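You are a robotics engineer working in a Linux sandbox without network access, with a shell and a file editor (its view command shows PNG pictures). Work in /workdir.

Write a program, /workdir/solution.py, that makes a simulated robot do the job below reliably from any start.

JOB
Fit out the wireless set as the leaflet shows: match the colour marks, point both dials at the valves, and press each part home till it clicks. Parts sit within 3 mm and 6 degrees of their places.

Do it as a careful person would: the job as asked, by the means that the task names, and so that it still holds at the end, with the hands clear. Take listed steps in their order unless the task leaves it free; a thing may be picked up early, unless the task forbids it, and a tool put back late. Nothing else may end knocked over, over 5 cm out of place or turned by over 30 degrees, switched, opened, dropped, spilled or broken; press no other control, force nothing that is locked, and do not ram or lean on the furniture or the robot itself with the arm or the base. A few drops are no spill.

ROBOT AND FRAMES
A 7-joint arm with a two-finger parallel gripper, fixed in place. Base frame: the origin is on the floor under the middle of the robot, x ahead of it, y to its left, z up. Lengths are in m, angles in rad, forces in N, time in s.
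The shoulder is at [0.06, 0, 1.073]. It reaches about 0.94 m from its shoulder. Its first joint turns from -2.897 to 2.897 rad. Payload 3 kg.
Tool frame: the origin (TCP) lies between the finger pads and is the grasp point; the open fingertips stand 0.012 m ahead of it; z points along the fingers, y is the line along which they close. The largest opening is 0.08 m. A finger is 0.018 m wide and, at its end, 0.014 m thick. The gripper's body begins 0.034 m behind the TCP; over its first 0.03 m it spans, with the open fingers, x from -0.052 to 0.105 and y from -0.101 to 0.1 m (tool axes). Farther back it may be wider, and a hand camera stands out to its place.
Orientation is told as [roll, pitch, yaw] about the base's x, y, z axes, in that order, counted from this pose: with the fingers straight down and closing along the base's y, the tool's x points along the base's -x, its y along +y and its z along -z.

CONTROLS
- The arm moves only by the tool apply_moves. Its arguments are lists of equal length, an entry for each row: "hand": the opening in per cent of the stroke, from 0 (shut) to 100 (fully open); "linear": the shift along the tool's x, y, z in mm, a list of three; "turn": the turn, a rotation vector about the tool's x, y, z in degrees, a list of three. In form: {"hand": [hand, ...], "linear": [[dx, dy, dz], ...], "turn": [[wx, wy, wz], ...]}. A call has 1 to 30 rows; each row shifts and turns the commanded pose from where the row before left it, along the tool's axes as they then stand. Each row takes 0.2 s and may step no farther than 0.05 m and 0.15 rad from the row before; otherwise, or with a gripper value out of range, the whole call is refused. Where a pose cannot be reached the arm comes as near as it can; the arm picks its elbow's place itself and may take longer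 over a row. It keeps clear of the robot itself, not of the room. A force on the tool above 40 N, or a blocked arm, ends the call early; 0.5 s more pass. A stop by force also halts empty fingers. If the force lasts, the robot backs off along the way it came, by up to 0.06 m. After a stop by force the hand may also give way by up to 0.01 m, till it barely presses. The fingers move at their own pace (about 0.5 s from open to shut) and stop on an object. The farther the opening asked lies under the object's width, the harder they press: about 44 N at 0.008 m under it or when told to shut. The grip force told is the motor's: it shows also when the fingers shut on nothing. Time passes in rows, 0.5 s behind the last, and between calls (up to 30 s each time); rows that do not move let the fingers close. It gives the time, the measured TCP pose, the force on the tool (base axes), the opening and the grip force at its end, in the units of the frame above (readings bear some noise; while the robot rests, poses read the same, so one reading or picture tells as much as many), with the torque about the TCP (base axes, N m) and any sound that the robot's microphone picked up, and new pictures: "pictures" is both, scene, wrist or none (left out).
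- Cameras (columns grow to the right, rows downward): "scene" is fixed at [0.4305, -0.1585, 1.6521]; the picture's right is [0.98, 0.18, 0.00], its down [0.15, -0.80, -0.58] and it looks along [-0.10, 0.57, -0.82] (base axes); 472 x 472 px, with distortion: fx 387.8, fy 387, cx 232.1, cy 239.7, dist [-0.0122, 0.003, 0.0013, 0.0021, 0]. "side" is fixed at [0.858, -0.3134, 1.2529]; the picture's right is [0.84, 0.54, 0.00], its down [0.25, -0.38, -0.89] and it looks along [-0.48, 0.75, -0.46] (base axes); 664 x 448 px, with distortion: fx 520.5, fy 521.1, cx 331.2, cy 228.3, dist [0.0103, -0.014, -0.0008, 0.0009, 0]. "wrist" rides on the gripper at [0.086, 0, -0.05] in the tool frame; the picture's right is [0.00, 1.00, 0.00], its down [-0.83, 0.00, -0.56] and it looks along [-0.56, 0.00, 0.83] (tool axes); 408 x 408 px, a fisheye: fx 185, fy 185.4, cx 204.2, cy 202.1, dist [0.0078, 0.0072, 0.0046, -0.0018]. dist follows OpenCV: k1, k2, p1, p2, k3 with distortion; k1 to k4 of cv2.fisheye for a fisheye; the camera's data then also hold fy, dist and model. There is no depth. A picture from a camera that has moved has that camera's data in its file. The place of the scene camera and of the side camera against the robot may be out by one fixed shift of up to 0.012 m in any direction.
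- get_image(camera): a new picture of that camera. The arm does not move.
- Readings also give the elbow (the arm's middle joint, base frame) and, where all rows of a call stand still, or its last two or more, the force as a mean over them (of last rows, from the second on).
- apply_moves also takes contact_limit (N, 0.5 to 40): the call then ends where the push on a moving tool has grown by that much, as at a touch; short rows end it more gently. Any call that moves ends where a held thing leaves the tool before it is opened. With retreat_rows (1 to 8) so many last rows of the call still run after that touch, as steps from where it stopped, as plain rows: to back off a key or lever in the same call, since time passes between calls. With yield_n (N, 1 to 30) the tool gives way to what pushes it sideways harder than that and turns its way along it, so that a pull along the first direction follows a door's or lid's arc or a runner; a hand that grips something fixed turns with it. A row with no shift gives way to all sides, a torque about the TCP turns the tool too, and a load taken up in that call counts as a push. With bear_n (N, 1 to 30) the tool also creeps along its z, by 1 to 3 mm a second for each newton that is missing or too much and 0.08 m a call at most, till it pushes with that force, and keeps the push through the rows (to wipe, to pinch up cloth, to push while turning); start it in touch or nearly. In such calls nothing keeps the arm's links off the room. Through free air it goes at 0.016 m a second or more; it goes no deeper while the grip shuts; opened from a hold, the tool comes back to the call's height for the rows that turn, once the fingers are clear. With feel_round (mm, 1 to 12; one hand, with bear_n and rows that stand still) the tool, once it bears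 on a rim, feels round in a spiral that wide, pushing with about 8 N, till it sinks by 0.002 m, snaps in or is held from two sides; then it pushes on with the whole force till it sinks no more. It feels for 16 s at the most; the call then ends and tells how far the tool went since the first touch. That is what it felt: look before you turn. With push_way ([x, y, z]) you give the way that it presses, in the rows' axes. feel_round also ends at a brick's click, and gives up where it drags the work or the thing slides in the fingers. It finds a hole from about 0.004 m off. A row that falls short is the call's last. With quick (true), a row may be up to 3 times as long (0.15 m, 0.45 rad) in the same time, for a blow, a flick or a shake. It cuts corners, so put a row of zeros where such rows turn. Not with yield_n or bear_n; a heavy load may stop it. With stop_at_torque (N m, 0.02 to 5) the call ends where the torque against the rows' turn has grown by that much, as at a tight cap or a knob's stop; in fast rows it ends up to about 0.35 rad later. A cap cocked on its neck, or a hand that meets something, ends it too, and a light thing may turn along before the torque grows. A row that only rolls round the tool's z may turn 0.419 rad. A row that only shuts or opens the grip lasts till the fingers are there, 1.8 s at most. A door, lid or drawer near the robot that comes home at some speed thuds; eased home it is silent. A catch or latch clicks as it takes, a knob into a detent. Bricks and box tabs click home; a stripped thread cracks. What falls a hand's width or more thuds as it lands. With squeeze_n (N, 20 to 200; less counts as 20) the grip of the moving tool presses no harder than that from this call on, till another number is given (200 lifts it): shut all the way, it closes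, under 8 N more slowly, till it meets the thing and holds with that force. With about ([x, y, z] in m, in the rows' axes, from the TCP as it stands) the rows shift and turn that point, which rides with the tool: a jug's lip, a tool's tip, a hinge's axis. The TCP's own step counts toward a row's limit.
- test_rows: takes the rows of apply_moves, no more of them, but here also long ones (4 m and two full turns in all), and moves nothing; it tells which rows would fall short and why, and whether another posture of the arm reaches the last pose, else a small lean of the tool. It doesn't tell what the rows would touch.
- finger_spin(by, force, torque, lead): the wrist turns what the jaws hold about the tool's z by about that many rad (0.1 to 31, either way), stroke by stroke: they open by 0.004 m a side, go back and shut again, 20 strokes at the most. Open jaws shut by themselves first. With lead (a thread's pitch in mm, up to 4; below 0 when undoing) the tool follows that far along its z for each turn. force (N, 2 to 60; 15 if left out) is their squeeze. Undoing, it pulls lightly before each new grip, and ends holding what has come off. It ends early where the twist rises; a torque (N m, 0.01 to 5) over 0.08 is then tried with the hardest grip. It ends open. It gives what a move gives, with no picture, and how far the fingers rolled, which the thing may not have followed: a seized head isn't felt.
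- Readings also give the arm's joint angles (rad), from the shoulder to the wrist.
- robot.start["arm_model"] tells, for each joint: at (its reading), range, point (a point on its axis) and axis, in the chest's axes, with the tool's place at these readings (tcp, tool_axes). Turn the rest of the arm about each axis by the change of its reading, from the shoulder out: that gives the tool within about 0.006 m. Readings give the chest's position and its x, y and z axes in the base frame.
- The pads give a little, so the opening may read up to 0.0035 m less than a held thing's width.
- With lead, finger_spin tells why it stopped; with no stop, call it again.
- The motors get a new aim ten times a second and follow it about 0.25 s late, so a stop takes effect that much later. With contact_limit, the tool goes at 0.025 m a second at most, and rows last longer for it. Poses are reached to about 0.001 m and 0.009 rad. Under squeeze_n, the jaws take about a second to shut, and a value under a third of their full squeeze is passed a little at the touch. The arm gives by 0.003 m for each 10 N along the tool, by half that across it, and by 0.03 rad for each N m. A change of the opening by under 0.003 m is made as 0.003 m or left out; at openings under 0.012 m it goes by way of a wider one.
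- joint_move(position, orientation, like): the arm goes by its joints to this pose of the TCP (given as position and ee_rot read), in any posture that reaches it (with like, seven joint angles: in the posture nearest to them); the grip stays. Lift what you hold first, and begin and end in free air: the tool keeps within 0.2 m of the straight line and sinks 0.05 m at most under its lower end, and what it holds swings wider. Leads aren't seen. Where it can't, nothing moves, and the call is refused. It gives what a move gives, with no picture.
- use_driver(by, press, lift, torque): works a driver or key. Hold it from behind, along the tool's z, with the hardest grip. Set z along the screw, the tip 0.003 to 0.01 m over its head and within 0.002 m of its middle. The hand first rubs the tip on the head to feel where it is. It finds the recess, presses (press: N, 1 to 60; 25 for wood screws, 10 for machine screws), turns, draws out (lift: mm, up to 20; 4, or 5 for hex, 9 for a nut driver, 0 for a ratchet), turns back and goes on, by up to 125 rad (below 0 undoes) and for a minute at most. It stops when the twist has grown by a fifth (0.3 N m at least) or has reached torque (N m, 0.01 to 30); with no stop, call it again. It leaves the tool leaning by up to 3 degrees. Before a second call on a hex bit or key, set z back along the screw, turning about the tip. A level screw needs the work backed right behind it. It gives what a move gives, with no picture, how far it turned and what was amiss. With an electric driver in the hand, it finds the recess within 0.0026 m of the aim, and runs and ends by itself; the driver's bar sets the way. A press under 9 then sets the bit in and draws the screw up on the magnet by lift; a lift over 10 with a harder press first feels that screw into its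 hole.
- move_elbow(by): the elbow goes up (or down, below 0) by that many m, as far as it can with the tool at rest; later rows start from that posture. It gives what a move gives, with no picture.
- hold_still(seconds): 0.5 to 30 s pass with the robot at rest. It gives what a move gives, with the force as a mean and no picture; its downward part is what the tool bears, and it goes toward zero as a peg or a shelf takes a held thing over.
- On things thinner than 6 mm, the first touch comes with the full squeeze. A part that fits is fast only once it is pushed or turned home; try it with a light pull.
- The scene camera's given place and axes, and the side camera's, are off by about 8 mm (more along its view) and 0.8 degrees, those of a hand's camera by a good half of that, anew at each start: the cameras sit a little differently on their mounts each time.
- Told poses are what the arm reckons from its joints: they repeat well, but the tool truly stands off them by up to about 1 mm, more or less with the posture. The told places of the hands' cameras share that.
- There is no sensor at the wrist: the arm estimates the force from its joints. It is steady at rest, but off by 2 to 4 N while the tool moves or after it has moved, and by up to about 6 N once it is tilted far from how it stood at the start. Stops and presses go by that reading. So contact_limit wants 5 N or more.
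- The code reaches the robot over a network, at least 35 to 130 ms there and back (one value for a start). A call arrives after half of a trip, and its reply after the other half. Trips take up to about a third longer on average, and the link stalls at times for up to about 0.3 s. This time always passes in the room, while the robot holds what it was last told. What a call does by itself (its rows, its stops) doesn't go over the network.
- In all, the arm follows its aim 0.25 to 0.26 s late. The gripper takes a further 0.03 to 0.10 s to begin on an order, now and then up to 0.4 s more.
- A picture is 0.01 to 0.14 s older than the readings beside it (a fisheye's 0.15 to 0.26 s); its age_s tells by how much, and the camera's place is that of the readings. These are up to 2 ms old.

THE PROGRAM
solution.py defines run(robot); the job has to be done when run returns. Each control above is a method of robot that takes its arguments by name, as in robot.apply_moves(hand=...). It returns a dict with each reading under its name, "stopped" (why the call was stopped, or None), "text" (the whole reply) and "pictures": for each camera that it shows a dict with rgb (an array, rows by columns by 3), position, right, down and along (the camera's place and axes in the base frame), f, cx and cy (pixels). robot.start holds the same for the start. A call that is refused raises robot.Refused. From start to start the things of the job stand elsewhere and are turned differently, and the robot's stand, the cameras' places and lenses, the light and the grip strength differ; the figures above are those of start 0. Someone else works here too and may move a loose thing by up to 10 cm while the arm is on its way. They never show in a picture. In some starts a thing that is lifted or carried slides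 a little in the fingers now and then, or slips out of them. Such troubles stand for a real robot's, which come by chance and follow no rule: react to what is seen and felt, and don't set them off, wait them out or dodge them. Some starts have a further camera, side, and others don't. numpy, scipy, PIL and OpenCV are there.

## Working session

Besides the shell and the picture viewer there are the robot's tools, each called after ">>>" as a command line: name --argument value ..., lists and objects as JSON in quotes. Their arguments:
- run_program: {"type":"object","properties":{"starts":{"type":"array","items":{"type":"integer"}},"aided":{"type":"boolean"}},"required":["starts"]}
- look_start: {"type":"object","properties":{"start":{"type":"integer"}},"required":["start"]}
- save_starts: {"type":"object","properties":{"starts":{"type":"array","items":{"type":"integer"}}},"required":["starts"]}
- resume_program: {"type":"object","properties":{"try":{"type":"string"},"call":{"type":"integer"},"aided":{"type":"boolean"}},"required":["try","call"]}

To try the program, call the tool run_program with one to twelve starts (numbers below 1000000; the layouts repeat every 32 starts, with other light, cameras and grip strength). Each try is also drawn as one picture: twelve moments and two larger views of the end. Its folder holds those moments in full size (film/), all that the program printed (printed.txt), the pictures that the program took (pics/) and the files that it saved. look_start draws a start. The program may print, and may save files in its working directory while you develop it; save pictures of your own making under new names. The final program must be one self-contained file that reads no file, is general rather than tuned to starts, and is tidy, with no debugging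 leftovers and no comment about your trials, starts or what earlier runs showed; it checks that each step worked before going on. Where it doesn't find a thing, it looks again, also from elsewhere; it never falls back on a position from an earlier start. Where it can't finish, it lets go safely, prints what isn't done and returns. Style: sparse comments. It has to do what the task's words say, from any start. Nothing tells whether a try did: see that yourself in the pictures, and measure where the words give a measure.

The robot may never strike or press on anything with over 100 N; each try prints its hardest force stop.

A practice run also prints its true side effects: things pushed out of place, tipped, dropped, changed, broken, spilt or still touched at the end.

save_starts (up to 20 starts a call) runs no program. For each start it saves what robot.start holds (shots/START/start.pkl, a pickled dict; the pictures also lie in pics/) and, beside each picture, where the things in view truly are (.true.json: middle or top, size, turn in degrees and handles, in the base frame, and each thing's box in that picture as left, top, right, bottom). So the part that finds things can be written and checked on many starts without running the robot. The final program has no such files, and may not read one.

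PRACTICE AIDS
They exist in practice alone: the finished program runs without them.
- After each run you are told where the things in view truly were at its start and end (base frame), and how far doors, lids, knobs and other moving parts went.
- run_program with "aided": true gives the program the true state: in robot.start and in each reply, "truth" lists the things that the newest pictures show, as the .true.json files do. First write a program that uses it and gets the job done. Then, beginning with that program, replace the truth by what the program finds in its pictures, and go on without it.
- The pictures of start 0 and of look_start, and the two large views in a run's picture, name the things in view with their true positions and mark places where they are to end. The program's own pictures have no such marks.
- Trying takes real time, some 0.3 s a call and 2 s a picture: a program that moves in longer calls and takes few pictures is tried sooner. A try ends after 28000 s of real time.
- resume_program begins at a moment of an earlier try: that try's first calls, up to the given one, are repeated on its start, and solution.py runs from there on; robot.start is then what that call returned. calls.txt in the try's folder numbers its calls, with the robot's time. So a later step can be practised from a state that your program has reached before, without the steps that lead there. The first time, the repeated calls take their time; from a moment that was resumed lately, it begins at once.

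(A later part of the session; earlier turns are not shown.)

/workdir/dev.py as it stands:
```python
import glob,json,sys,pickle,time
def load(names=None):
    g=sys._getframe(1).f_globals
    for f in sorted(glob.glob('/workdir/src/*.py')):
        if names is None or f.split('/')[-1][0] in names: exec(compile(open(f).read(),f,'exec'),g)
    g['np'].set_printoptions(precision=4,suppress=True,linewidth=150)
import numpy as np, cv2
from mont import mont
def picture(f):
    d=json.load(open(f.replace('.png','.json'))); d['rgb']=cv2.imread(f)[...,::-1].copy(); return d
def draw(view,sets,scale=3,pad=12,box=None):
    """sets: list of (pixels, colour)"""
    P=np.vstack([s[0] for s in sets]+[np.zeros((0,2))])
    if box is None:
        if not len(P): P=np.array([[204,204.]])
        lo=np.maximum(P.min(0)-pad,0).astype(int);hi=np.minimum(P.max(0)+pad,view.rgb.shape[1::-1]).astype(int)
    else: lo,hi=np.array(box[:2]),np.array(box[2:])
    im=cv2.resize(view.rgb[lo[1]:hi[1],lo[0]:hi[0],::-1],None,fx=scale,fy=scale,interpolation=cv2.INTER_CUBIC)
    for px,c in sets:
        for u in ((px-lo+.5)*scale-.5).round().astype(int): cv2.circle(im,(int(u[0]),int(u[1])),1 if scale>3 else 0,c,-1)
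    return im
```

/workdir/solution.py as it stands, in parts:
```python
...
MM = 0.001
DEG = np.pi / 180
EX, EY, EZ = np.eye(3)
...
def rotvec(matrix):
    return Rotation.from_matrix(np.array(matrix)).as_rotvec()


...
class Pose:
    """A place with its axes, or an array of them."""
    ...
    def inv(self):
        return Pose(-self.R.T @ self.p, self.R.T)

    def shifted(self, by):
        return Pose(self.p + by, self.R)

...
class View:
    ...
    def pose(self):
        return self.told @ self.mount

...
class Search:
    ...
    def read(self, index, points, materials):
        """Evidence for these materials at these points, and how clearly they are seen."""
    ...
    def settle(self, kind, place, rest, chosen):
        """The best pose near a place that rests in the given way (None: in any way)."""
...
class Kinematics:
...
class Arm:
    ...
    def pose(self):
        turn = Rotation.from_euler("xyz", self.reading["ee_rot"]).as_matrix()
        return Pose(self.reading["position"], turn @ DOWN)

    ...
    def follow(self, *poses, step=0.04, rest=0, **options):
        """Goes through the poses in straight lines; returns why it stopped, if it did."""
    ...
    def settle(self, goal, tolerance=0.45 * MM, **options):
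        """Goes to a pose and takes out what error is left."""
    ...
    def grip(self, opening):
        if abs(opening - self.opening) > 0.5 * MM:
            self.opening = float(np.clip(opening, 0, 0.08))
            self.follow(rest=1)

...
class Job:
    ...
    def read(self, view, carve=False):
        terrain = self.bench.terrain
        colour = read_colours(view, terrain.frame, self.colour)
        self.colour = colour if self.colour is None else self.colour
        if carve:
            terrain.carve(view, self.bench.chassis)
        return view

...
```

```bash
cd /workdir; cat lg.sh dumps.py ed.py; grep -nE "PLAN|align|try|NOSOCKET|TROUBLE|missed|inspect|pressed|DONE" runs/018_start11/log.txt | cut -c1-210 | tail -120
```

```text
#!/bin/bash
# short log
grep -v "press \|  >> None\|force on the tool changed" runs/$1/log.txt | sed 's/ model ERR/ mE/; s/ fit ERR/ fE/; s/; the commanded pose is now the measured one//; s/  */ /g; s/\[ /[/g; s/\. / /g' | cut -c1-${2:-170}
from dev import *
load('abcdefgh')
np.set_printoptions(precision=1,suppress=True,linewidth=170)
NAMES={'silver valve':'silver','blue valve':'blue','orange valve':'orange','red coil':'red','yellow coil':'yellow','green coil':'green','crystal detector':'detector','white link plug':'link','tuning dial':'dial','small cream knob':'knob'}
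MIDS=dict(link=6,detector=9,red=21,yellow=23,green=25,knob=10,dial=12,silver=43.5,blue=43.5,orange=43.5)
class D: pass
def undump(f):
    d=pickle.load(open(f,'rb')); o=D(); o.f=f; o.name=f.split('/')[-2][:3]+'/'+f.split('/')[-2].split('start')[1]+':'+f.split('/')[-1][1:5]; o.raw=d
    o.views=[View(a,Pose(mp,mR),Pose(p,R),w) for a,p,R,w,mp,mR in d['views']]
    o.chassis=Pose(*d['chassis']); o.terrain=T=Terrain(Pose(*d['frame'])); T.height,T.boards,T.table=d['terrain'][0].astype(float),d['terrain'][1],d['terrain'][2]
    o.colour=d['colour']; o.truth=d['truth']; o.loose=[Part(k,Pose(p,R),m) for k,p,R,m in d['loose']]; o.fitted=[(k,Pose(p)) for k,p in d['fitted']]
    if 'part' in d: o.kind,o.pose=d['part'][0],Pose(*d['part'][1:])
    if 'goal' in d: o.goal=Pose(*d['goal'])
    return o
def bench(o,start=None):
    B=Bench(Kinematics(pickle.load(open(f'shots/{start}/start.pkl','rb'))) if start is not None else None,o.chassis); B.terrain,B.loose,B.fitted=o.terrain,o.loose,o.fitted; return B
def err(o,kind,pose):
    c=pose(EZ*MIDS[kind]*MM); ts=[t for t in o.truth if NAMES.get(t['name'])==kind]
    if not ts: return np.full(3,np.nan)
    t=min(ts,key=lambda t:np.linalg.norm(c-t['centre'])); return (c-t['centre'])/MM
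def crop(view,shape,poses,tag,r=70,sc=2.4):
    P=[view.project(p(Edges(view,shape,p).points)) for p in poses]; c=view.project(poses[0](shape.skin(7)[0].mean(0)))
    lo=np.clip(c-r,0,408-2*r).astype(int); im=cv2.resize(view.rgb[lo[1]:lo[1]+2*r,lo[0]:lo[0]+2*r,::-1],None,fx=sc,fy=sc,interpolation=cv2.INTER_CUBIC)
    for px,col in zip(P,((255,0,255),(0,255,0))):
        for u in ((px-lo+.5)*sc-.5).round().astype(int): cv2.circle(im,(int(u[0]),int(u[1])),0,col,-1)
    cv2.putText(im,tag,(2,12),0,.45,(0,255,255)); return im
def sub(p,*pairs):
    p='/workdir/'+p; s=open(p).read()
    for a,b in zip(pairs[::2],pairs[1::2]):
        assert s.count(a)==1,(p,a,s.count(a)); s=s.replace(a,b)
    open(p,'w').write(s)
3:  48  189 PLAN fit knob [ 150. -207.   12.] -> [-50. -67.] c0.2 (az87 ln10 cam+10) (az135 ln10 cam+10)
6:  60  246 align knob 0.81 d [0.1 0.1 0.1] [-0.1  0.2 -0. ] set 0.86 [-0.2  0.2  0.2] model ERR [-0.3  0.6 -0.3] tilt 0/0 fit ERR [-0.4  0.7 -0.3] tilt 0/0
7:  62  252 try [0. 0. 0.] 3.02 [ 1.6  2.6 -0.8]
12:  68  267 PLAN fit knob [-127. -253.   12.] -> [  0. -67.] c0.3 (az110 ln10 cam+10) (az135 ln10 cam+10)
15:  81  296 align knob 1.0 d [0.9 0.1 1.1] [-0.1  0.3 -0. ] set 0.81 [-0.1  0.3 -0. ] model ERR [-0.6  0.4  2.9] tilt 0/1 fit ERR [-1.6  0.5  2. ] tilt 0/1
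16:  83  304 try [0. 0. 0.] 5.18 [-4.   1.8  7.3]
20:  88  315 PLAN fit knob [  63. -269.   12.] -> [ 50. -67.] c0.3 (az75 ln20 cam+20) (az135 ln20 cam+20)
24: 100  338 TROUBLE the knob slipped out of the hand
27: 135  430 PLAN fit knob [  63. -269.   12.] -> [ 50. -67.] c0.3 (az74 ln20 cam+20) (az135 ln20 cam+20)
30: 147  508 align knob 0.74 d [ 0.1  0.  -0. ] [ 0.   0.1 -0. ] set 0.84 [-0.1 -0.3 -0.2] model ERR [ 0.3  0.3 -0.7] tilt 0/0 fit ERR [ 0.3  0.4 -0.7] tilt 0/0
31: 149  516 try [0. 0. 0.] 3.52 [ 2.3  3.  -1.6]
35: 154  531 PLAN fit dial [-129. -174.   12.] -> [-118.  -67.] c0.3 (az104 ln15 cam+15) (az90 ln15 cam+15)
38: 167  563 align dial 0.8 d [ 0.1 -0.2  0.2] [0.2 0.  0.1] set 0.85 [-0.1  0.2  0.1] model ERR [ 0.5 -0.1  0.1] tilt 0/0 fit ERR [ 0.3 -0.1 -0. ] tilt 0/0
39: 169  570 try [0. 0. 0.] 2.7 [ 0.5  2.3 -0.2]
44: 175  583 PLAN fit dial [ -18. -285.   12.] -> [118. -67.] c0.4 (az125 ln15 cam+15) (az-30 ln15 cam+15)
47: 190  623 align dial 0.77 d [-1.1  0.1 -1.1] [-0.3 -0.1  0. ] set 0.88 [-0.3 -0.4  0. ] model ERR [1.4 0.4 0.1] tilt 0/0 fit ERR [ 0.1 -0.   0.8] tilt 0/0
48: 192  631 try [0. 0. 0.] 3.55 [0.9 2.8 0. ]
53: 198  652 PLAN stage detector [378.  84.   8.] -> [-349. -245.] c4.6 (az-136 ln30 cam+30) (az60 ln30 cam+30)
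54: 207  674 inspect detector 0.69 0.88 moved [ 0.1 -0.3 -0. ] 1.46 ERR [-0.3 -0.1  0.5] tilt 90/89
55: 207  677 PLAN stage detector [378.  85.   8.] -> [-349. -245.] c4.6 (az-134 ln30 cam+30) (az60 ln30 cam+30)
59: 222  740 PLAN fit detector [-349. -245.    8.] -> [38.  5.] c0.3 (az-120 ln49 cam+49) (az-0 ln41 cam-41)
62: 234  783 align detector 0.73 d [-0.4  0.  -0.4] [ 0.3 -0.  -0.5] set 0.58 [0.4 0.7 0. ] model ERR [ 0.2 -0.2  0.5] tilt 0/1 fit ERR [ 0.1 -0.2  1.1] tilt 1/1
63: 236  794 try [0. 0. 0.] 12.61 [-4.8  6.8 14.8]
64: 241  808 try [0. 3. 0.] 12.31 [-3.2  6.1 14.3]
65: 244  819 try [-0. -3.  0.] 12.41 [-2.   4.1 11.6]
66: 247  831 try [-2.6  1.5  0. ] 12.61 [-1.1  6.7 13.6]
67: 252  849 try [ 2.6 -1.5  0. ] 12.51 [-1.9  6.5 11.8]
68: 255  862 try [-2.6 -1.5  0. ] 12.71 [-0.7  4.4 11.4]
69: 258  876 try [2.6 1.5 0. ] 11.51 [-2.2  5.2  9. ]
70: 259  880 NOSOCKET
72: 273  944 inspect detector 0.66 0.83 moved [-0.   0.4  0.1] 0.25 ERR [-1.2  0.   0.5] tilt 90/89
73: 273  944 PLAN fit detector [ -47. -197.    8.] -> [38.  5.] c0.8 (az-45 ln35 cam-35) (az180 ln55 cam+55)
76: 286  981 align detector 0.91 d [0.5 0.1 0.6] [-0.1  0.5  0. ] set 0.83 [-0.3 -0.3 -0. ] model ERR [0.1 0.8 0.9] tilt 0/1 fit ERR [-0.4  0.3  1. ] tilt 1/1
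77: 288  989 try [0. 0. 0.] 5.82 [ 1.   1.1 -0.6]
82: 294 1006 PLAN stage link [  52. -197.    8.] -> [-349. -245.] c3.5 (az79 ln10 cam+10) (az120 ln10 cam+10)
86: 311 1046 PLAN fit link [-349. -245.    8.] -> [84.  5.] c0.1 (az-150 ln45 cam+45) (az-0 ln45 cam-45)
89: 324 1079 align link 0.68 d [-0.1  0.2 -0.2] [-0.4  0.1  0.3] set 0.59 [ 0.1  0.3 -0.9] model ERR [ 0.2 -0.4  0.4] tilt 0/0 fit ERR [ 0.  -0.3  0.7] tilt 0/0
90: 326 1085 try [0. 0. 0.] 6.29 [2.2 1.  1.2]
97: 334 1100 PLAN stage link [359.  25.   8.] -> [-348. -245.] c4.3 (az-121 ln10 cam+10) (az75 ln10 cam+10)
101: 350 1142 PLAN fit link [-348. -245.    8.] -> [128.   5.] c0.1 (az-90 ln45 cam+45) (az-0 ln45 cam-45)
103: 363 1167 inspect link 0.78 0.94 moved [-3.2  6.5 -0.1] 15.4 ERR [-0.   0.2  0.2] tilt 90/90
104: 363 1168 PLAN fit link [-350. -252.    8.] -> [128.   5.] c0.1 (az-105 ln45 cam+45) (az-0 ln45 cam-45)
107: 376 1199 align link 0.75 d [-0.6  0.3 -0.5] [-0.5 -0.3  0.3] set 0.59 [ 0.1  0.2 -0. ] model ERR [-0.1  0.2  0.4] tilt 0/0 fit ERR [-0.3  0.4  1.2] tilt 0/0
108: 380 1209 try [0. 0. 0.] 5.92 [ 0.5  0.2 -0.6]
114: 387 1227 PLAN fit green [ 222. -308.    8.] -> [-14.   5.] c0.2 (az-81 ln30 cam-30) (az180 ln60 cam+60)
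115: 395 1245 inspect green 0.7 0.9 moved [ 0.4 -0.1  0.1] 0.83 ERR [-0.1  0.5  0.3] tilt 90/90
116: 395 1245 PLAN fit green [ 222. -308.    8.] -> [-14.   5.] c0.3 (az-82 ln30 cam-30) (az180 ln60 cam+60)
120: 407 1273 TROUBLE the held thing left the tool; the commanded pose is now the measured one
123: 440 1347 PLAN fit green [ 152. -193.    8.] -> [-14.   5.] c4.4 (az-60 ln22 cam-22) (az180 ln68 cam+68)
124: 446 1387 inspect green 0.68 0.92 moved [ 0.2 -0.3  0.1] 0.23 ERR [-0.3  0.1  0.3] tilt 90/90
125: 446 1389 PLAN stage green [ 152. -193.    8.] -> [-340. -240.] c4.6 (az133 ln0 cam+0) (az33 ln0 cam-0)
129: 460 1429 PLAN fit green [-340. -240.    8.] -> [-14.   5.] c0.2 (az30 ln30 cam-30) (az180 ln60 cam+60)
130: 468 1441 inspect green 0.66 0.94 moved [ 0.2 -0.   1.1] 1.53 ERR [-0.7 -0.1  1.1] tilt 89/90
131: 468 1441 PLAN fit green [-340. -239.    9.] -> [-14.   5.] c0.2 (az31 ln29 cam-29) (az180 ln60 cam+60)
134: 480 1470 align green 0.77 d [-0.8 -0.3 -1. ] [ 0.5 -2.8 -0.2] set 0.81 [-0.2 -0.1  0. ] model ERR [1.  0.7 1.4] tilt 0/2 fit ERR [1.2 0.6 1.2] tilt 3/2
135: 482 1477 try [0. 0. 0.] 12.04 [-2.9  5.6 15.4]
136: 485 1486 try [0. 3. 0.] 12.24 [-1.1  5.3 13.8]
137: 488 1493 try [-0. -3.  0.] 12.04 [-0.4  3.  14. ]
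138: 491 1500 try [-2.6  1.5  0. ] 5.94 [2.6 2.4 0. ]
143: 497 1513 PLAN stage yellow [293.  -4.   8.] -> [ 120. -201.] c4.8 (az112 ln10 cam+10) (az135 ln10 cam+10)
147: 512 1547 PLAN fit yellow [ 120. -201.    8.] -> [-68.   5.] c0.0 (az-30 ln30 cam-30) (az180 ln60 cam+60)
148: 520 1559 inspect yellow 0.68 0.81 moved [-0.2  0.4  0.4] 1.08 ERR [-0.2  0.4  0.4] tilt 90/90
149: 520 1559 PLAN fit yellow [ 120. -201.    8.] -> [-68.   5.] c0.0 (az-31 ln30 cam-30) (az180 ln60 cam+60)
152: 533 1588 align yellow 0.79 d [-0.5 -0.2 -0.6] [ 0.2 -3.2 -0. ] set 0.83 [-0.2 -0.3 -0. ] model ERR [ 1.2  1.  -1.4] tilt 0/1 fit ERR [ 1.   0.5 -1.6] tilt 3/1
153: 535 1594 try [0. 0. 0.] 9.78 [ 0.1  4.1 10.5]
154: 538 1601 try [0. 3. 0.] 9.98 [-0.1  3.4  9.5]
155: 541 1609 try [-0. -3.  0.] 9.98 [-0.6  3.6  9.3]
156: 544 1617 try [-2.6  1.5  0. ] 10.08 [0.  4.4 8.6]
157: 547 1626 try [ 2.6 -1.5  0. ] 9.78 [-0.7  2.5  8.8]
158: 552 1638 try [-2.6 -1.5  0. ] 9.88 [ 2.   4.2 10. ]
159: 555 1645 try [2.6 1.5 0. ] 9.88 [ 1.1  4.2 10.1]
160: 556 1649 NOSOCKET
162: 571 1680 inspect yellow 0.69 0.79 moved [-1.1 -0.5  0.3] 0.62 ERR [-0.1  0.6  0.3] tilt 90/90
163: 571 1681 PLAN fit yellow [ 121. -201.    8.] -> [-68.   5.] c3.0 (az-30 ln30 cam-30) (az180 ln60 cam+60)
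166: 585 1710 align yellow 0.91 d [ 0.4 -0.3  0.3] [ 0.1 -0.8  0.1] set 0.81 [-0.2 -0.2 -0.2] model ERR [ 0.8  1.1 -0.5] tilt 0/1 fit ERR [ 0.4  0.4 -0.3] tilt 1/1
167: 587 1714 try [0. 0. 0.] 5.92 [2.6 1.5 1.1]
173: 594 1730 PLAN fit red [ 382. -281.    8.] -> [-122.    5.] c0.0 (az-28 ln30 cam-30) (az180 ln60 cam+60)
174: 602 1743 inspect red 0.68 0.93 moved [-0.  -0.2  0.1] 0.26 ERR [-0.3  0.3  0.2] tilt 90/90
175: 602 1743 PLAN fit red [ 382. -280.    8.] -> [-122.    5.] c0.0 (az-28 ln30 cam-30) (az180 ln60 cam+60)
178: 617 1784 align red 0.93 d [ 2.4 -0.2  2.6] [ 0.4  3.5 -0.2] set 0.76 [-0.2 -0.1 -0.1] model ERR [ 0.4  0.1 -1.2] tilt 0/1 fit ERR [-1.  -1.6 -0.4] tilt 3/1
179: 619 1789 try [0. 0. 0.] 11.24 [-0.7  3.4 11.9]
180: 622 1796 try [0. 3. 0.] 11.44 [-0.5  2.4 13.8]
181: 625 1804 try [-0. -3.  0.] 11.34 [ 0.3  1.6 12.9]
182: 629 1817 try [-2.6  1.5  0. ] 11.44 [-2.4  3.9 13.9]
183: 633 1831 try [ 2.6 -1.5  0. ] 11.24 [ 0.7  3.2 11.1]
184: 636 1842 try [-2.6 -1.5  0. ] 11.04 [-1.2  3.3 11.3]
185: 640 1857 try [2.6 1.5 0. ] 11.14 [1.7 3.8 9.6]
186: 641 1860 NOSOCKET
188: 656 1902 inspect red 0.68 0.93 moved [0.3 0.9 1.7] 7.43 ERR [-0.1  0.5  1.1] tilt 88/90
189: 656 1903 PLAN fit red [ 360. -266.   10.] -> [-122.    5.] c2.7 (az-1 ln33 cam-33) (az-164 ln58 cam+48)
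192: 668 1937 align red 0.95 d [1.1 0.1 1.3] [ 0.1 -0.3 -0.1] set 0.77 [ 0.  -0.2 -0. ] model ERR [0.4 0.9 0.8] tilt 0/2 fit ERR [-1.  -0.3  0.9] tilt 0/2
193: 670 1943 try [0. 0. 0.] 12.28 [-1.3  2.8 12.4]
194: 673 1950 try [0. 3. 0.] 12.28 [ 0.2  4.1 13. ]
195: 676 1957 try [-0. -3.  0.] 12.28 [-0.4  3.3 13.8]
196: 680 1967 try [-2.6  1.5  0. ] 12.38 [ 1.1  6.9 13.9]
197: 684 1980 try [ 2.6 -1.5  0. ] 6.18 [3.7 1.8 0.5]
203: 691 1998 PLAN fit silver [-269. -114.   66.] -> [-124.   71.] c0.0 (az132 ln0 cam-0) (az-84 ln0 cam+0)
204: 700 2022 inspect silver 0.55 0.65 moved [ 0.2 -0.1  0.1] 0.02 ERR [ 0.1 -0.1  1.6] tilt 0/0
205: 700 2024 PLAN fit silver [-313.  -49.   66.] -> [-124.   71.] c0.0 (az133 ln0 cam+0) (az-84 ln0 cam+0)
206: 707 2043 inspect silver 0.64 0.79 moved [ 2.6  0.3 -3.1] 0.05 ERR [ 2.3  0.2 -1.1] tilt 0/0
207: 707 2043 PLAN fit silver [-269. -113.   66.] -> [-124.   71.] c0.0 (az136 ln0 cam+0) (az-84 ln0 cam+0)
210: 722 2073 align silver 0.75 d [0.5 0.2 0.2] [-0.2  0.4 -0. ] set 0.79 [ 0.1  0.  -0.1] model ERR [0.7 0.1 0.6] tilt 0/0 fit ERR [0.5 0.2 0.4] tilt 0/0
211: 724 2080 try [0. 0. 0.] 8.35 [0.4 2.1 3.8]
216: 730 2102 PLAN stage blue [-272.   33.   21.] -> [  11. -207.] c5.0 (az133 ln0 cam-0) (az135 ln17 cam+17)
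221: 749 2162 PLAN fit blue [  11. -207.   19.] -> [-62.  71.] c1.3 (az-45 ln54 cam+54) (az-45 ln30 cam-30)
224: 762 2200 align blue 0.83 d [ 0.2  0.6 -0.2] [-0.5  0.2  0.3] set 0.64 [ 0.   0.5 -0.3] model ERR [ 0.2 -0.   1. ] tilt 0/0 fit ERR [0.1 0.2 1.1] tilt 0/0
225: 764 2209 try [0. 0. 0.] 8.71 [-0.3  1.5  5.5]
230: 770 2225 PLAN fit silver [-315.  -47.   63.] -> [ 0. 71.] c0.0 (az-13 ln5 cam-5) (az-135 ln5 cam-5)
233: 785 2262 align silver 0.84 d [-0.9  0.9 -0.8] [-0.8 -0.3  0.1] set 0.77 [ 0.   0.1 -0.1] model ERR [ 0.  -0.8 -1.9] tilt 0/2 fit ERR [ 0.4 -1.4 -1. ] tilt 1/2
234: 787 2271 try [0. 0. 0.] 7.56 [0.7 1.  2.7]
239: 793 2286 PLAN fit orange [-378.  -59.   67.] -> [62. 71.] c0.1 (az0 ln15 cam-15) (az-30 ln15 cam-15)
240: 801 2305 inspect orange 0.73 0.79 moved [ 0.9 -0.2 -1.8] 0.07 ERR [0.5 0.5 1.6] tilt 0/0
241: 801 2307 PLAN fit orange [-379.  -58.   66.] -> [62. 71.] c0.1 (az-14 ln15 cam-15) (az-30 ln15 cam-15)
244: 816 2344 align orange 0.82 d [ 0.8  0.7 -0. ] [-0.5  0.5  0.1] set 0.79 [ 0.1  0.1 -0.2] model ERR [0.8 0.2 0.6] tilt 0/0 fit ERR [0.4 0.4 0.5] tilt 1/0
245: 820 2360 try [0. 0. 0.] 9.14 [-3.   3.8  5.1]
250: 826 2379 PLAN fit silver [-188. -315.   20.] -> [124.  71.] c0.6 (az165 ln49 cam+49) (az-15 ln35 cam-35)
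253: 840 2419 align silver 0.72 d [-0.7  1.3 -0.5] [-0.9 -0.2  0.5] set 0.75 [0.3 0.5 0. ] model ERR [ 0.8 -0.1  0.3] tilt 0/0 fit ERR [0.6 0.3 1.1] tilt 1/0
254: 842 2427 try [0. 0. 0.] 9.29 [-1.5  5.1  7.2]
260: 859 2470 DONE 16 troubles 2
```

```bash
cd /workdir; grep -l feel_round *.py runs/*/calls.txt 2>/dev/null | head; grep -n feel_round *.py | head; ls runs; grep -h -m3 feel_round runs/*/calls.txt | head -20 | cut -c1-260
```

```text
003_start10
004_start4
005_start4
005_start9
006_start13
006_start4
006_start9
007_start4
008_start4
009_start4
010_start4
011_start4
012_start4
013_start4
014_start4
015_start10
015_start11
015_start19
015_start2
015_start22
015_start24
015_start25
015_start26
015_start28
015_start3
015_start31
015_start4
016_start4
017_start4
018_start11
018_start19
018_start3
```

```bash
cd /workdir; for s in 19 3; do echo == $s; grep -E "align|try|NOSOCKET|TROUBLE|missed|pressed|DONE" runs/018_start$s/log.txt | sed 's/ model ERR/ mE/; s/ fit ERR/ fE/; s/  */ /g; s/\[ /[/g' | cut -c1-170; done
```

```text
== 19
 60 245 align knob 0.97 d [-0.1 0. -0.2] [-0. 0.2 -0. ] set 0.8 [-0.3 0.2 0.5] mE [-0. -0.2 -0.6] tilt 0/0 fE [0.1 -0.3 -0.4] tilt 0/0
 62 252 try [0. 0. 0.] 3.17 [1.5 0.8 -0.4]
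 94 336 align knob 0.97 d [-0.2 0. -0.5] [-0. 0.2 -0. ] set 0.78 [-0.1 0.3 0.1] mE [-0.6 0.4 -0.2] tilt 0/0 fE [-0.3 0.2 0.2] tilt 0/0
 96 344 try [0. 0. 0.] 2.69 [-0.8 0.7 1.9]
 115 395 align knob 0.84 d [-0.1 -0.1 -0.3] [0.1 0.2 0. ] set 0.77 [0. 0.5 0.2] mE [0.2 0.3 -0.6] tilt 0/0 fE [0.4 0.2 -0.4] tilt 0/0
 117 402 try [0. 0. 0.] 2.63 [-0.1 1.5 0.9]
 139 468 align dial 0.89 d [1.3 0.1 2.1] [-0.1 0.2 0.1] set 0.82 [-0.5 0.1 -0.1] mE [-0.6 -0.2 2.1] tilt 0/0 fE [-0.7 -1.5 0. ] tilt 0/0
 141 478 try [0. 0. 0.] 2.35 [0.1 -1.4 -1.8]
 160 531 pressed True [-0.1 -0.8 -1.3]
 174 576 align dial 0.82 d [-0.7 0.2 -0.5] [-0.2 -0.5 -0.1] set 0.86 [0.4 0.6 -0.1] mE [-0. 0.1 0.7] tilt 0/0 fE [0.3 -0.6 1. ] tilt 0/0
 176 583 try [0. 0. 0.] 3.39 [0.6 -0.9 -0.8]
 228 759 align detector 0.84 d [0.3 0.3 0.8] [-0.3 -0.4 -0. ] set 0.6 [-0.7 0.6 0. ] mE [0.3 -0.3 1.4] tilt 0/1 fE [-0.1 -0.4 0.7] tilt 0/1
 230 769 try [0. 0. 0.] 6.18 [1.9 1.2 0.9]
 251 830 align link 0.82 d [-0.7 -0.1 -0.3] [0.1 -0.9 -0. ] set 0.6 [-0.9 0.8 -0.3] mE [-0.5 -0.2 -0.8] tilt 0/1 fE [-0.6 -0.1 -0.1] tilt 1/1
 253 838 try [0. 0. 0.] 5.94 [1.5 -0.1 0.6]
 290 959 align link 0.82 d [-0.5 0.1 -0.5] [-0.2 -0.3 0.2] set 0.57 [0.1 -0. -0.3] mE [-0.2 0.5 -0.8] tilt 0/0 fE [-0.3 0.4 -0.1] tilt 0/0
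 294 967 try [0. 0. 0.] 5.45 [-0.1 1.5 2.8]
 312 1009 TROUBLE the green slipped out of the hand
 365 1164 align green 0.85 d [-1.1 -0.9 -0.4] [1.1 -1.1 -0.4] set 0.7 [0.4 0.2 0.1] mE [-0.1 0.1 -0.6] tilt 0/1 fE [-0.2 -0.1 0.6] tilt 2/1
 367 1171 try [0. 0. 0.] 5.82 [0.5 0.5 -0.4]
 383 1215 missed [-0.1 0.1 -0.4] [-0.1 -0.3 -0.2]
 406 1274 TROUBLE the held thing left the tool; the commanded pose is now the measured one
 468 1458 missed [0.4 -0.1 -0.2] [0.4 0.8 1.2]
 495 1524 TROUBLE the yellow slipped out of the hand
 548 1658 align yellow 0.62 d [0.5 0.2 0.7] [-0.4 -0. 0.2] set 0.8 [-0.1 -0.2 0.2] mE [-0.2 0.3 2.4] tilt 0/4 fE [0.3 -0.4 2.4] tilt 0/4
 550 1663 try [0. 0. 0.] 13.84 [-1.1 -0.1 12.4]
 553 1671 try [0. 3. 0.] 14.04 [-1.6 -1.3 12.5]
 556 1678 try [-0. -3. 0.] 13.94 [-3.2 -1.2 13.3]
 559 1686 try [-2.6 1.5 0. ] 13.84 [-0.9 -2.2 10.8]
 562 1693 try [2.6 -1.5 0. ] 13.94 [-0.5 -1.6 12.2]
 566 1703 try [-2.6 -1.5 0. ] 13.94 [-1.6 -0.9 11.5]
 570 1712 try [2.6 1.5 0. ] 6.74 [1.9 1.4 1.2]
 613 1819 align red 0.93 d [0.5 -0.2 0.6] [0.4 0.3 -0.2] set 0.77 [-0.3 0.1 0.3] mE [-0.5 0.1 -0.6] tilt 0/1 fE [0.1 -0.3 -0.4] tilt 1/1
 615 1827 try [0. 0. 0.] 6.08 [2.5 2. -0.1]
 646 1930 align silver 0.82 d [2.8 -0.1 2.4] [0.1 1. -0. ] set 0.8 [-0.5 0.9 0.1] mE [0.5 0.9 4.6] tilt 0/0 fE [-0.9 0.1 1.8] tilt 1/0
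 648 1939 try [0. 0. 0.] 8.39 [-2.7 -1.5 3.6]
 669 1992 align orange 0.86 d [-0.3 0.2 0.1] [-0.1 -0.3 -0. ] set 0.77 [-0.1 1.1 -0. ] mE [-1.8 -0.4 2.4] tilt 0/0 fE [-1.7 -0.3 2.4] tilt 0/0
 673 2008 try [0. 0. 0.] 8.93 [-0.2 -1.8 4.2]
 691 2051 TROUBLE the silver slipped out of the hand
 702 2075 DONE 13 troubles 3
== 3
 62 241 align knob 1.0 d [-0.1 0. -0.4] [-0. 0.2 0. ] set 0.79 [-0. 0.1 0.1] mE [-1. 1.7 -0.3] tilt 0/0 fE [-1. 1.5 0. ] tilt 0/0
 64 247 try [0. 0. 0.] 3.13 [1. 0.9 0.5]
 86 302 align knob 0.91 d [-0.2 0.1 -0.5] [-0.1 0.1 0. ] set 0.77 [-0. 0.9 0.3] mE [-0.6 2.3 -0.5] tilt 0/0 fE [-0.7 2.5 0.1] tilt 0/0
 88 308 try [0. 0. 0.] 2.74 [1.2 0. 2.3]
 106 349 pressed True [0.6 -0.3 -1. ]
 122 391 align knob 0.85 d [-0.2 0.1 -0.4] [-0.1 0.1 0. ] set 0.76 [0.2 1. 0.4] mE [-0.6 2.2 -0.6] tilt 0/1 fE [-0.7 2.3 -0.2] tilt 0/1
 124 399 try [0. 0. 0.] 2.75 [1. 1.1 1.7]
 140 445 pressed True [-0.7 -0.3 -1. ]
 156 489 align dial 0.87 d [-0. -0. -0.2] [-0. 0.4 0. ] set 0.75 [-0.3 0. -0.4] mE [-0.7 1.1 0.4] tilt 0/0 fE [-0.7 1. 0.6] tilt 0/0
 158 497 try [0. 0. 0.] 2.73 [0.2 0.8 1.7]
 177 548 align dial 0.89 d [-0. 0.3 -0.2] [-0.2 0.3 -0.1] set 0.71 [0.4 1. -0.1] mE [0.3 1.6 -0.6] tilt 0/0 fE [0. 1.7 -0.4] tilt 0/0
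 179 556 try [0. 0. 0.] 3.19 [0.7 1.5 2. ]
 239 749 align detector 0.89 d [-0.9 0.1 -0.5] [-0.2 -1.5 0. ] set 0.62 [0.3 1.2 0.5] mE [0. 1.6 -0. ] tilt 0/1 fE [-0.1 1.7 1. ] tilt 2/1
 241 757 try [0. 0. 0.] 6.06 [1.1 0.6 0.2]
 273 835 align link 0.9 d [-0.8 0.1 -0.9] [-0.2 -0.3 0.1] set 0.73 [0.2 0.8 0.3] mE [0. 2.2 -0.7] tilt 0/0 fE [-0.1 3. 0.2] tilt 0/0
 275 845 try [0. 0. 0.] 5.65 [0.2 1.4 2.6]
 310 955 align link 0.9 d [-0.8 0.2 -0.3] [-0.4 -1.1 0.2] set 0.61 [0.1 0.2 0.5] mE [0. 1.8 -0.2] tilt 0/0 fE [-0.2 2. 0.5] tilt 1/0
 312 961 try [0. 0. 0.] 5.65 [0.5 1.5 1.7]
 341 1033 align green 0.93 d [2.6 -0.2 3.8] [0.5 4.7 -0.2] set 0.71 [0.1 -0.5 0.3] mE [0.2 1.7 -0. ] tilt 0/2 fE [0.4 -0.7 0.9] tilt 5/2
 343 1039 try [0. 0. 0.] 12.22 [-5.2 3.2 14.5]
 346 1047 try [0. 3. 0.] 12.12 [-6.2 3.1 14.5]
 351 1059 try [-0. -3. 0.] 12.12 [-6.5 1.9 15.3]
 354 1068 try [-2.6 1.5 0. ] 12.02 [-6.9 1.6 15.3]
 357 1076 try [2.6 -1.5 0. ] 11.92 [-4.5 2.8 14.2]
 360 1083 try [-2.6 -1.5 0. ] 11.92 [-6.5 1.7 15.3]
 363 1089 try [2.6 1.5 0. ] 5.32 [-2.1 2.2 1.2]
 411 1210 align yellow 0.73 d [-0.4 -0.6 0.3] [0.7 -0.7 0. ] set 0.72 [0.1 -0.5 0.4] mE [0.2 1.1 0.1] tilt 0/0 fE [-0.1 0.9 0.4] tilt 1/0
 413 1217 try [0. 0. 0.] 6.25 [-1.4 1.9 3. ]
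 441 1283 align red 0.88 d [0.5 -0.1 0.7] [0.4 -0. -0.2] set 0.72 [-0. -0.3 0.2] mE [-0.8 2. 0.9] tilt 0/1 fE [-0.6 1.1 1.1] tilt 0/1
 443 1289 try [0. 0. 0.] 6.35 [-2. 2.7 1.8]
 462 1335 align silver 0.8 d [0.2 0.3 0.5] [-0.3 -0.1 -0. ] set 0.79 [0.6 0.6 0.5] mE [0.1 1.1 1.6] tilt 0/0 fE [-0.2 1.2 1.1] tilt 0/0
 464 1343 try [0. 0. 0.] 8.9 [-1.4 0.2 7. ]
 530 1518 align orange 0.86 d [0.2 -0. -0.4] [0. 0.3 -0. ] set 0.63 [0.8 1.1 0.6] mE [0.7 2.2 1. ] tilt 0/0 fE [0.5 2. 1.3] tilt 0/0
 534 1530 try [0. 0. 0.] 8.95 [1.2 0.8 4.8]
 563 1580 align silver 0.76 d [0.2 0.4 -0.4] [-0.3 0.6 -0.1] set 0.67 [0.2 0.1 0.1] mE [-0.3 1.6 0.4] tilt 0/0 fE [-0.8 1.8 0.8] tilt 1/0
 565 1587 try [0. 0. 0.] 8.44 [-0.8 1.2 6. ]
 592 1652 align blue 0.77 d [0.5 -0.2 -0.5] [0.1 1.1 0.1] set 0.65 [-0.3 0.2 0.1] mE [0.4 0.8 2.1] tilt 0/0 fE [-0.1 1.3 2.8] tilt 1/0
 594 1660 try [0. 0. 0.] 9.52 [-1.2 1.5 8.4]
 599 1673 try [0. 3. 0.] 9.72 [-4.8 0.2 9.5]
 602 1682 try [-0. -3. 0.] 13.12 [-1.8 -0.4 16.4]
 607 1696 try [-2.6 1.5 0. ] 12.82 [-2. -1.5 13.6]
 611 1708 try [2.6 -1.5 0. ] 12.92 [-0.6 0.1 15. ]
 616 1723 try [-2.6 -1.5 0. ] 12.92 [-2.3 -1.9 14.9]
 620 1736 try [2.6 1.5 0. ] 9.72 [1. 1. 7.]
 621 1740 NOSOCKET
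 649 1815 align blue 0.87 d [1. -0. -0.9] [-0. 1.2 0. ] set 0.7 [0.4 0.2 0. ] mE [0.2 1.1 -0.1] tilt 0/0 fE [0.1 1.1 0.7] tilt 1/0
 651 1826 try [0. 0. 0.] 8.71 [-2.6 -0.2 5.1]
 715 1995 align silver 0.75 d [-0.7 -0.2 -0.6] [0.1 -0.3 -0. ] set 0.64 [0.5 -0.7 0.3] mE [0.3 0.9 0.3] tilt 0/1 fE [0.3 0.7 1.3] tilt 0/1
 717 2008 try [0. 0. 0.] 8.66 [-0.7 1.2 5.9]
 734 2049 DONE 16 troubles 0
```

```bash
cd /workdir; head -c 1500 runs/018_start3/calls.txt; echo; sed -n 338,345p runs/018_start3/calls.txt | cut -c1-300; ls runs/018_start3 | grep -E "d03[34]"; ls shots
```

```text
1 6.7 s joint_move
2 7.5 s apply_moves
3 7.6 s get_image
4 9.8 s joint_move
5 10.5 s apply_moves
6 10.6 s get_image
7 14.1 s joint_move
8 14.8 s apply_moves
9 14.9 s get_image
10 21.4 s joint_move
11 22.2 s apply_moves
12 22.2 s get_image
13 28.2 s joint_move
14 29.0 s apply_moves
15 29.1 s get_image
16 32.1 s joint_move
17 32.9 s apply_moves
18 32.9 s get_image
19 38.4 s joint_move
20 39.2 s apply_moves
21 39.3 s get_image
22 41.8 s joint_move
23 42.5 s apply_moves
24 42.6 s get_image
25 44.3 s joint_move
26 45.0 s apply_moves
27 45.1 s get_image
28 46.7 s joint_move
29 47.5 s apply_moves
30 47.5 s get_image
31 49.4 s joint_move
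32 50.2 s apply_moves
33 50.3 s get_image
34 51.8 s joint_move
35 52.6 s apply_moves
36 52.7 s get_image
37 54.3 s joint_move
38 55.1 s apply_moves
39 55.2 s get_image
40 56.9 s joint_move
41 57.7 s apply_moves
42 57.8 s get_image
43 59.5 s joint_move
44 60.2 s apply_moves
45 60.3 s get_image
46 62.0 s joint_move
47 62.7 s apply_moves
48 62.8 s get_image
49 93.8 s apply_moves
50 96.2 s joint_move
51 97.3 s apply_moves
52 97.4 s get_image
53 98.8 s apply_moves
54 100.4 s apply_moves
55 101.2 s apply_moves
56 102.0 s apply_moves
57 102.9 s apply_moves
58 104.1 s apply_moves
59 105.2 s apply_moves
60 108.6 s joint_move
61 110.0 s apply_moves
62 110.1 s get_image
63 111.6 s apply_moves
64 113.2 s apply_moves
65 114.2 s apply_moves
66 115.1 s apply_moves
67 116.1 s apply_moves
68 116.9 s apply_moves
69 117.7 s apply_moves
70 118.6 s apply_moves
71 119.8 s
338 482.8 s joint_move
339 485.8 s joint_move
340 487.5 s apply_moves
341 487.6 s get_image
342 489.2 s apply_moves
343 490.7 s apply_moves
344 491.9 s apply_moves
345 492.9 s apply_moves
d0331_recheck.pkl
d0341_align.pkl
0
1
10
11
12
13
14
15
16
17
18
19
2
20
21
22
23
24
25
26
27
28
29
3
30
31
4
5
6
7
8
9
```

```bash
cd /workdir; cat > xf.py <<'E'

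import pickle, time
np.set_printoptions(precision=1, suppress=True, linewidth=170)
def dev_reading(arm): pass
def note(*a): print(*a)
def run(robot):
    d=pickle.load(open('/workdir/runs/018_start3/d0341_align.pkl','rb'))
    s=pickle.load(open('/workdir/shots/3/start.pkl','rb'))
    arm=Arm.__new__(Arm); arm.robot=robot; arm.kinematics=Kinematics(s); arm.clicked=False; arm.opening=0
    arm.reading=robot.hold_still(seconds=0.5); arm.aim=arm.pose; arm.mount=Pose()
    held=arm.pose.inv()@Pose(*d['part'][1:]); seat=Pose(*d['goal']); S=Pose(*d['chassis'])
    goal=seat@held.inv(); rim=12.5*MM
    def true():
        r=robot.get_image(camera='wrist'); t=[t for t in r.get('truth',[]) if t['name']=='green coil']
        if t: print('  true',(np.array(t[0]['centre'])-(arm.pose@held)(EZ*25*MM))@S.R/MM,t[0]['tilt'])
    for off,w,n in (((2.5,0),4,9),((0,3),4,9),((-3,2),5,9),((0,-4),5,9),((4,4),7,9),((-2,-2),4,25)):
        t0=time.time(); c0=arm.reading['clock']
        over=goal.shifted(S.R@np.r_[off,0]*MM+(rim+3.5*MM)*EZ)
        arm.settle(over,0.8*MM,step=0.005)
        arm.follow(arm.aim.shifted(-0.008*EZ),step=0.0025)
        print('OFF',off,(arm.pose.p-goal.p)@S.R/MM,arm.force)
        t1=time.time(); c1=arm.reading['clock']
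        arm.follow(rest=1,bear_n=n,feel_round=w,push_way=(-arm.aim.R[2]).tolist())
        print('  felt',(arm.pose.p-goal.p)@S.R/MM,rotvec(arm.pose.R@goal.R.T)/DEG,arm.force,'real %.0f sim %.1f'%(time.time()-t1,arm.reading['clock']-c1),arm.reading['stopped'])
        print('   ',[l for l in arm.reading['text'].split('\n') if not l.startswith(('clock','position','ee_rot','ft_force','torque','width','gripper','joint','elbow','chest'))])
        true()
        if arm.clicked: break
        arm.aim=arm.pose
        arm.follow(arm.aim.shifted((over.p[2]-arm.aim.p[2])*EZ),step=0.005)
        true()
    arm.grip(0.07)
E
cat src/a_*.py src/b_*.py src/c_*.py src/d_*.py src/e_*.py src/f_*.py xf.py > solution.py; python3 -c "compile(open('solution.py').read(),'s','exec')"
```

```text
(no output)
```

>>> resume_program --try "018_start3" --call 341 --aided true

```text
start 3: the program ran to its end; ended at 592 s after 40 calls; force stops 0; side effects: none; picture: runs/019_start3/film.png
truly, at the start (base frame, m): silver valve middle [0.552, 0.403, 0.791], turned -90.0 degrees; blue valve middle [0.624, 0.304, 0.791], turned -90.0 degrees; silver valve middle [0.785, 0.383, 0.758], turned 58.0 degrees; orange valve middle [0.58, 0.491, 0.758], turned 94.0 degrees; silver valve middle [0.552, 0.337, 0.791], turned -90.0 degrees; red coil middle [0.357, -0.169, 0.748], turned 67.0 degrees; yellow coil middle [0.753, -0.28, 0.748], turned 91.0 degrees; green coil middle [0.479, -0.131, 0.748], turned 1.0 degrees; crystal detector middle [0.645, -0.311, 0.748], turned 145.0 degrees; white link plug middle [0.552, -0.144, 0.765], turned -90.0 degrees; white link plug middle [0.72, -0.151, 0.748], turned 8.0 degrees; tuning dial middle [0.474, 0.264, 0.752],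 turned -10.0 degrees; tuning dial middle [0.438, 0.182, 0.752], turned 66.0 degrees; small cream knob middle [0.529, 0.023, 0.75], turned 148.0 degrees; small cream knob middle [0.525, -0.046, 0.75], turned -23.0 degrees; small cream knob middle [0.471, 0.076, 0.75], turned 38.0 degrees
truly, at the end (base frame, m): silver valve middle [0.552, 0.403, 0.791], turned -90.0 degrees; blue valve middle [0.624, 0.304, 0.791], turned -90.0 degrees; silver valve middle [0.785, 0.383, 0.758], turned 58.0 degrees; orange valve middle [0.58, 0.491, 0.758], turned 94.0 degrees; silver valve middle [0.552, 0.337, 0.791], turned -90.0 degrees; red coil middle [0.357, -0.169, 0.748], turned 67.0 degrees; yellow coil middle [0.753, -0.28, 0.748], turned 91.0 degrees; green coil middle [0.724, 0.081, 0.819], turned -180.0 degrees; crystal detector middle [0.714, 0.042, 0.803], turned -90.0 degrees; white link plug middle [0.714, -0.004, 0.8], turned 90.0 degrees; white link plug middle [0.714, -0.048, 0.8], turned -90.0 degrees; tuning dial middle [0.642, -0.038, 0.794], turned -90.0 degrees; tuning dial middle [0.642, 0.198, 0.794], turned -89.0 degrees; small cream knob middle [0.642, 0.13, 0.793], turned 23.0 degrees; small cream knob middle [0.642, 0.08, 0.793], turned -84.0 degrees; small cream knob middle [0.642, 0.03, 0.793], turned -62.0 degrees
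real 30 sim 10.1 stopped in row 1: it sank and bears again, or is held from two sides; the commanded pose is now the measured one
    ['mean force: [-0.21, 2.66, 7.99]', 'out of reach, approached as far as the arm can: row 1 (row 1: joint 5 at its end (1 is at the shoulder); short by 0.0 m and 0.0 rad)', 'the tool went since the first touch: [0.0002, 0.0004, -0.0008]', 'stopped in row 1: it sank and bears again, or is held from two sides; the commanded pose is now the measured one']
  true [ 1.6 -0.4  0.4] 4
  true [2.  0.2 0.6] 3
OFF (-3, 2) [-5.7  5.7 11.6] [0.2 1.7 9.3]
  felt [-2.   2.1 -0. ] [ -2.7  -2.7 -91.3] [0.9 0.6 0.2] real 25 sim 9.6 stopped in row 1: it sank and bears again, or is held from two sides; the commanded pose is now the measured one
    ['mean force: [1.76, 1.45, 7.3]', 'the tool went since the first touch: [-0.0037, -0.0038, -0.0117]', 'stopped in row 1: it sank and bears again, or is held from two sides; the commanded pose is now the measured one']
  true [1.1 0.8 0.9] 4
  true [2.  1.1 1.3] 4
OFF (0, -4) [-2.6  1.9  8.3] [ 2.8 -0.1  1.6]
  felt [-2.1  2.4 -0.3] [ -3.   -2.9 -90.5] [ 0.6 -1.9  8.7] real 41 sim 17.5 None
    ['mean force: [0.54, -1.89, 8.46]', 'out of reach, approached as far as the arm can: row 1 (row 1: joint 5 at its end (1 is at the shoulder); short by 0.0 m and 0.0 rad)', 'the tool went since the first touch: [0.0, 0.0, 0.0]']
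  true [1.2 0.5 1.2] 4
  true [2.  0.5 0.5] 4
OFF (4, 4) [-1.7  1.7  4.5] [ 1.8  1.8 -0.1]
  felt [-1.4  3.3  0.3] [ -2.6  -3.  -90.3] [1.9 1.8 0.5] real 14 sim 5.1 stopped in row 1: it sank and bears again, or is held from two sides; the commanded pose is now the measured one
    ['mean force: [0.39, 1.06, 7.68]', 'out of reach, approached as far as the arm can: row 1 (row 1: joint 5 at its end (1 is at the shoulder); short by 0.0 m and 0.0 rad)', 'the tool went since the first touch: [0.001, -0.0002, 0.0002]', 'stopped in row 1: it sank and bears again, or is held from two sides; the commanded pose is now the measured one']
  true [ 1.6 -0.5  0.6] 4
  true [1.9 0.  1.7] 4
OFF (-2, -2) [-1.9  2.9  8.1] [2.8 1.3 1.1]
  felt [-1.4  4.9  0.2] [ -1.9  -3.3 -90.8] [-0.9  1.8 15.3] real 59 sim 17.6 None
    ['mean force: [-0.1, 0.93, 11.53]', 'out of reach, approached as far as the arm can: row 1 (row 1: joint 5 at its end (1 is at the shoulder); short by 0.0 m and 0.0 rad)', 'the tool went since the first touch: [0.0014, -0.0004, 0.0002]']
  true [ 1.6 -0.2  0.6] 5
  true [ 1.  -0.3  0.6] 5
```

```bash
cd /workdir; sed -i "s/    goal=seat@held.inv(); rim/    seat=max(seat@spins(2),key=lambda t:(t.R*(arm.pose@held).R).sum())\n    goal=seat@held.inv(); rim/" xf.py; cat src/a_*.py src/b_*.py src/c_*.py src/d_*.py src/e_*.py src/f_*.py xf.py > solution.py; python3 -c "compile(open('solution.py').read(),'s','exec')"
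```

```text
(no output)
```

>>> resume_program --try "018_start3" --call 341 --aided true

```text
start 3: the program ran to its end; ended at 564 s after 38 calls; force stops 0; side effects: none; picture: runs/020_start3/film.png
truly, at the start (base frame, m): silver valve middle [0.552, 0.403, 0.791], turned -90.0 degrees; blue valve middle [0.624, 0.304, 0.791], turned -90.0 degrees; silver valve middle [0.785, 0.383, 0.758], turned 58.0 degrees; orange valve middle [0.58, 0.491, 0.758], turned 94.0 degrees; silver valve middle [0.552, 0.337, 0.791], turned -90.0 degrees; red coil middle [0.357, -0.169, 0.748], turned 67.0 degrees; yellow coil middle [0.753, -0.28, 0.748], turned 91.0 degrees; green coil middle [0.479, -0.131, 0.748], turned 1.0 degrees; crystal detector middle [0.645, -0.311, 0.748], turned 145.0 degrees; white link plug middle [0.552, -0.144, 0.765], turned -90.0 degrees; white link plug middle [0.72, -0.151, 0.748], turned 8.0 degrees; tuning dial middle [0.474, 0.264, 0.752], turned -10.0 degrees; tuning dial middle [0.438, 0.182, 0.752], turned 66.0 degrees; small cream knob middle [0.529, 0.023, 0.75], turned 148.0 degrees; small cream knob middle [0.525, -0.046, 0.75], turned -23.0 degrees; small cream knob middle [0.471, 0.076, 0.75], turned 38.0 degrees
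truly, at the end (base frame, m): silver valve middle [0.552, 0.403, 0.791], turned -90.0 degrees; blue valve middle [0.624, 0.304, 0.791], turned -90.0 degrees; silver valve middle [0.785, 0.383, 0.758], turned 58.0 degrees; orange valve middle [0.58, 0.491, 0.758], turned 94.0 degrees; silver valve middle [0.552, 0.337, 0.791], turned -90.0 degrees; red coil middle [0.357, -0.169, 0.748], turned 67.0 degrees; yellow coil middle [0.753, -0.28, 0.748], turned 91.0 degrees; green coil middle [0.714, 0.094, 0.819], turned 90.0 degrees; crystal detector middle [0.714, 0.042, 0.803], turned -91.0 degrees; white link plug middle [0.714, -0.004, 0.8], turned 90.0 degrees; white link plug middle [0.714, -0.048, 0.8], turned -90.0 degrees; tuning dial middle [0.642, -0.038, 0.794], turned -90.0 degrees; tuning dial middle [0.642, 0.198, 0.794], turned -89.0 degrees; small cream knob middle [0.642, 0.13, 0.793], turned 23.0 degrees; small cream knob middle [0.642, 0.08, 0.793], turned -84.0 degrees; small cream knob middle [0.642, 0.03, 0.793], turned -62.0 degrees
0.1  3.2 11.3] [-6.   3.5  9.4]
  felt [-1.9  0.7  0.6] [ 0.2 -1.   0.4] [-3.1  2.7  2.9] real 19 sim 4.4 stopped in row 1: it sank and bears again, or is held from two sides; the commanded pose is now the measured one
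    ['mean force: [-3.42, 3.31, 7.39]', 'the tool went since the first touch: [-0.0025, 0.0016, -0.0108]', 'stopped in row 1: it sank and bears again, or is held from two sides; the commanded pose is now the measured one']
  true [ 1.9 -0.1  0.3] 2
  true [ 2.2 -0.2  1. ] 2
OFF (-3, 2) [-2.8  2.1  8.3] [-3.6  2.6  1.1]
  felt [-1.5  1.5  0.5] [0.1 0.3 1. ] [-2.8  3.1  0.1] real 34 sim 7.5 stopped in row 1: it sank and bears again, or is held from two sides; the commanded pose is now the measured one
    ['mean force: [-3.45, 3.24, 7.1]', 'the tool went since the first touch: [-0.0004, -0.0012, 0.0003]', 'stopped in row 1: it sank and bears again, or is held from two sides; the commanded pose is now the measured one']
  true [1.5 0.3 0.4] 2
  true [ 2.  -0.1  0.5] 2
OFF (0, -4) [ 0.2 -3.4 11.2] [-3.4  2.5  7.9]
  felt [0.3 0.9 0.2] [ 0.5 -0.7  0.1] [-2.5  2.7  1.2] real 36 sim 7.7 stopped in row 1: it sank and bears again, or is held from two sides; the commanded pose is now the measured one
    ['mean force: [-2.58, 3.19, 6.88]', 'the tool went since the first touch: [0.0043, -0.0001, -0.0107]', 'stopped in row 1: it sank and bears again, or is held from two sides; the commanded pose is now the measured one']
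  true [ 0.8 -0.2  0.8] 2
  true [1.5 0.3 0.8] 2
OFF (4, 4) [ 4.1  3.8 11. ] [-4.6  1.8  7.5]
  felt [-1.2  1.3 -0.2] [ 0.6 -0.5 -1. ] [-2.1  3.1  2.2] real 82 sim 17.9 stopped in row 1: it sank and bears again, or is held from two sides; the commanded pose is now the measured one
    ['mean force: [-2.25, 2.72, 7.82]', 'the tool went since the first touch: [-0.0027, 0.0055, -0.0112]', 'stopped in row 1: it sank and bears again, or is held from two sides; the commanded pose is now the measured one']
  true [ 2.3 -0.4  1.2] 1
  true [2.1 0.1 1.9] 1
OFF (-2, -2) [-2.  -2.2 10.4] [-4.6  1.1  9.5]
  felt [-0.8  0.7 -1.9] [-0.3 -0.7  0.5] [-2.8  2.8  2.4] real 21 sim 4.9 stopped in row 1: it sank and bears again, or is held from two sides; the commanded pose is now the measured one
    ['mean force: [-3.31, 2.58, 9.56]', 'the tool went since the first touch: [0.0029, -0.0013, -0.0123]', 'heard: snap', 'stopped in row 1: it sank and bears again, or is held from two sides; the commanded pose is now the measured one']
  true [ 1.7 -0.   1.8] 0
```

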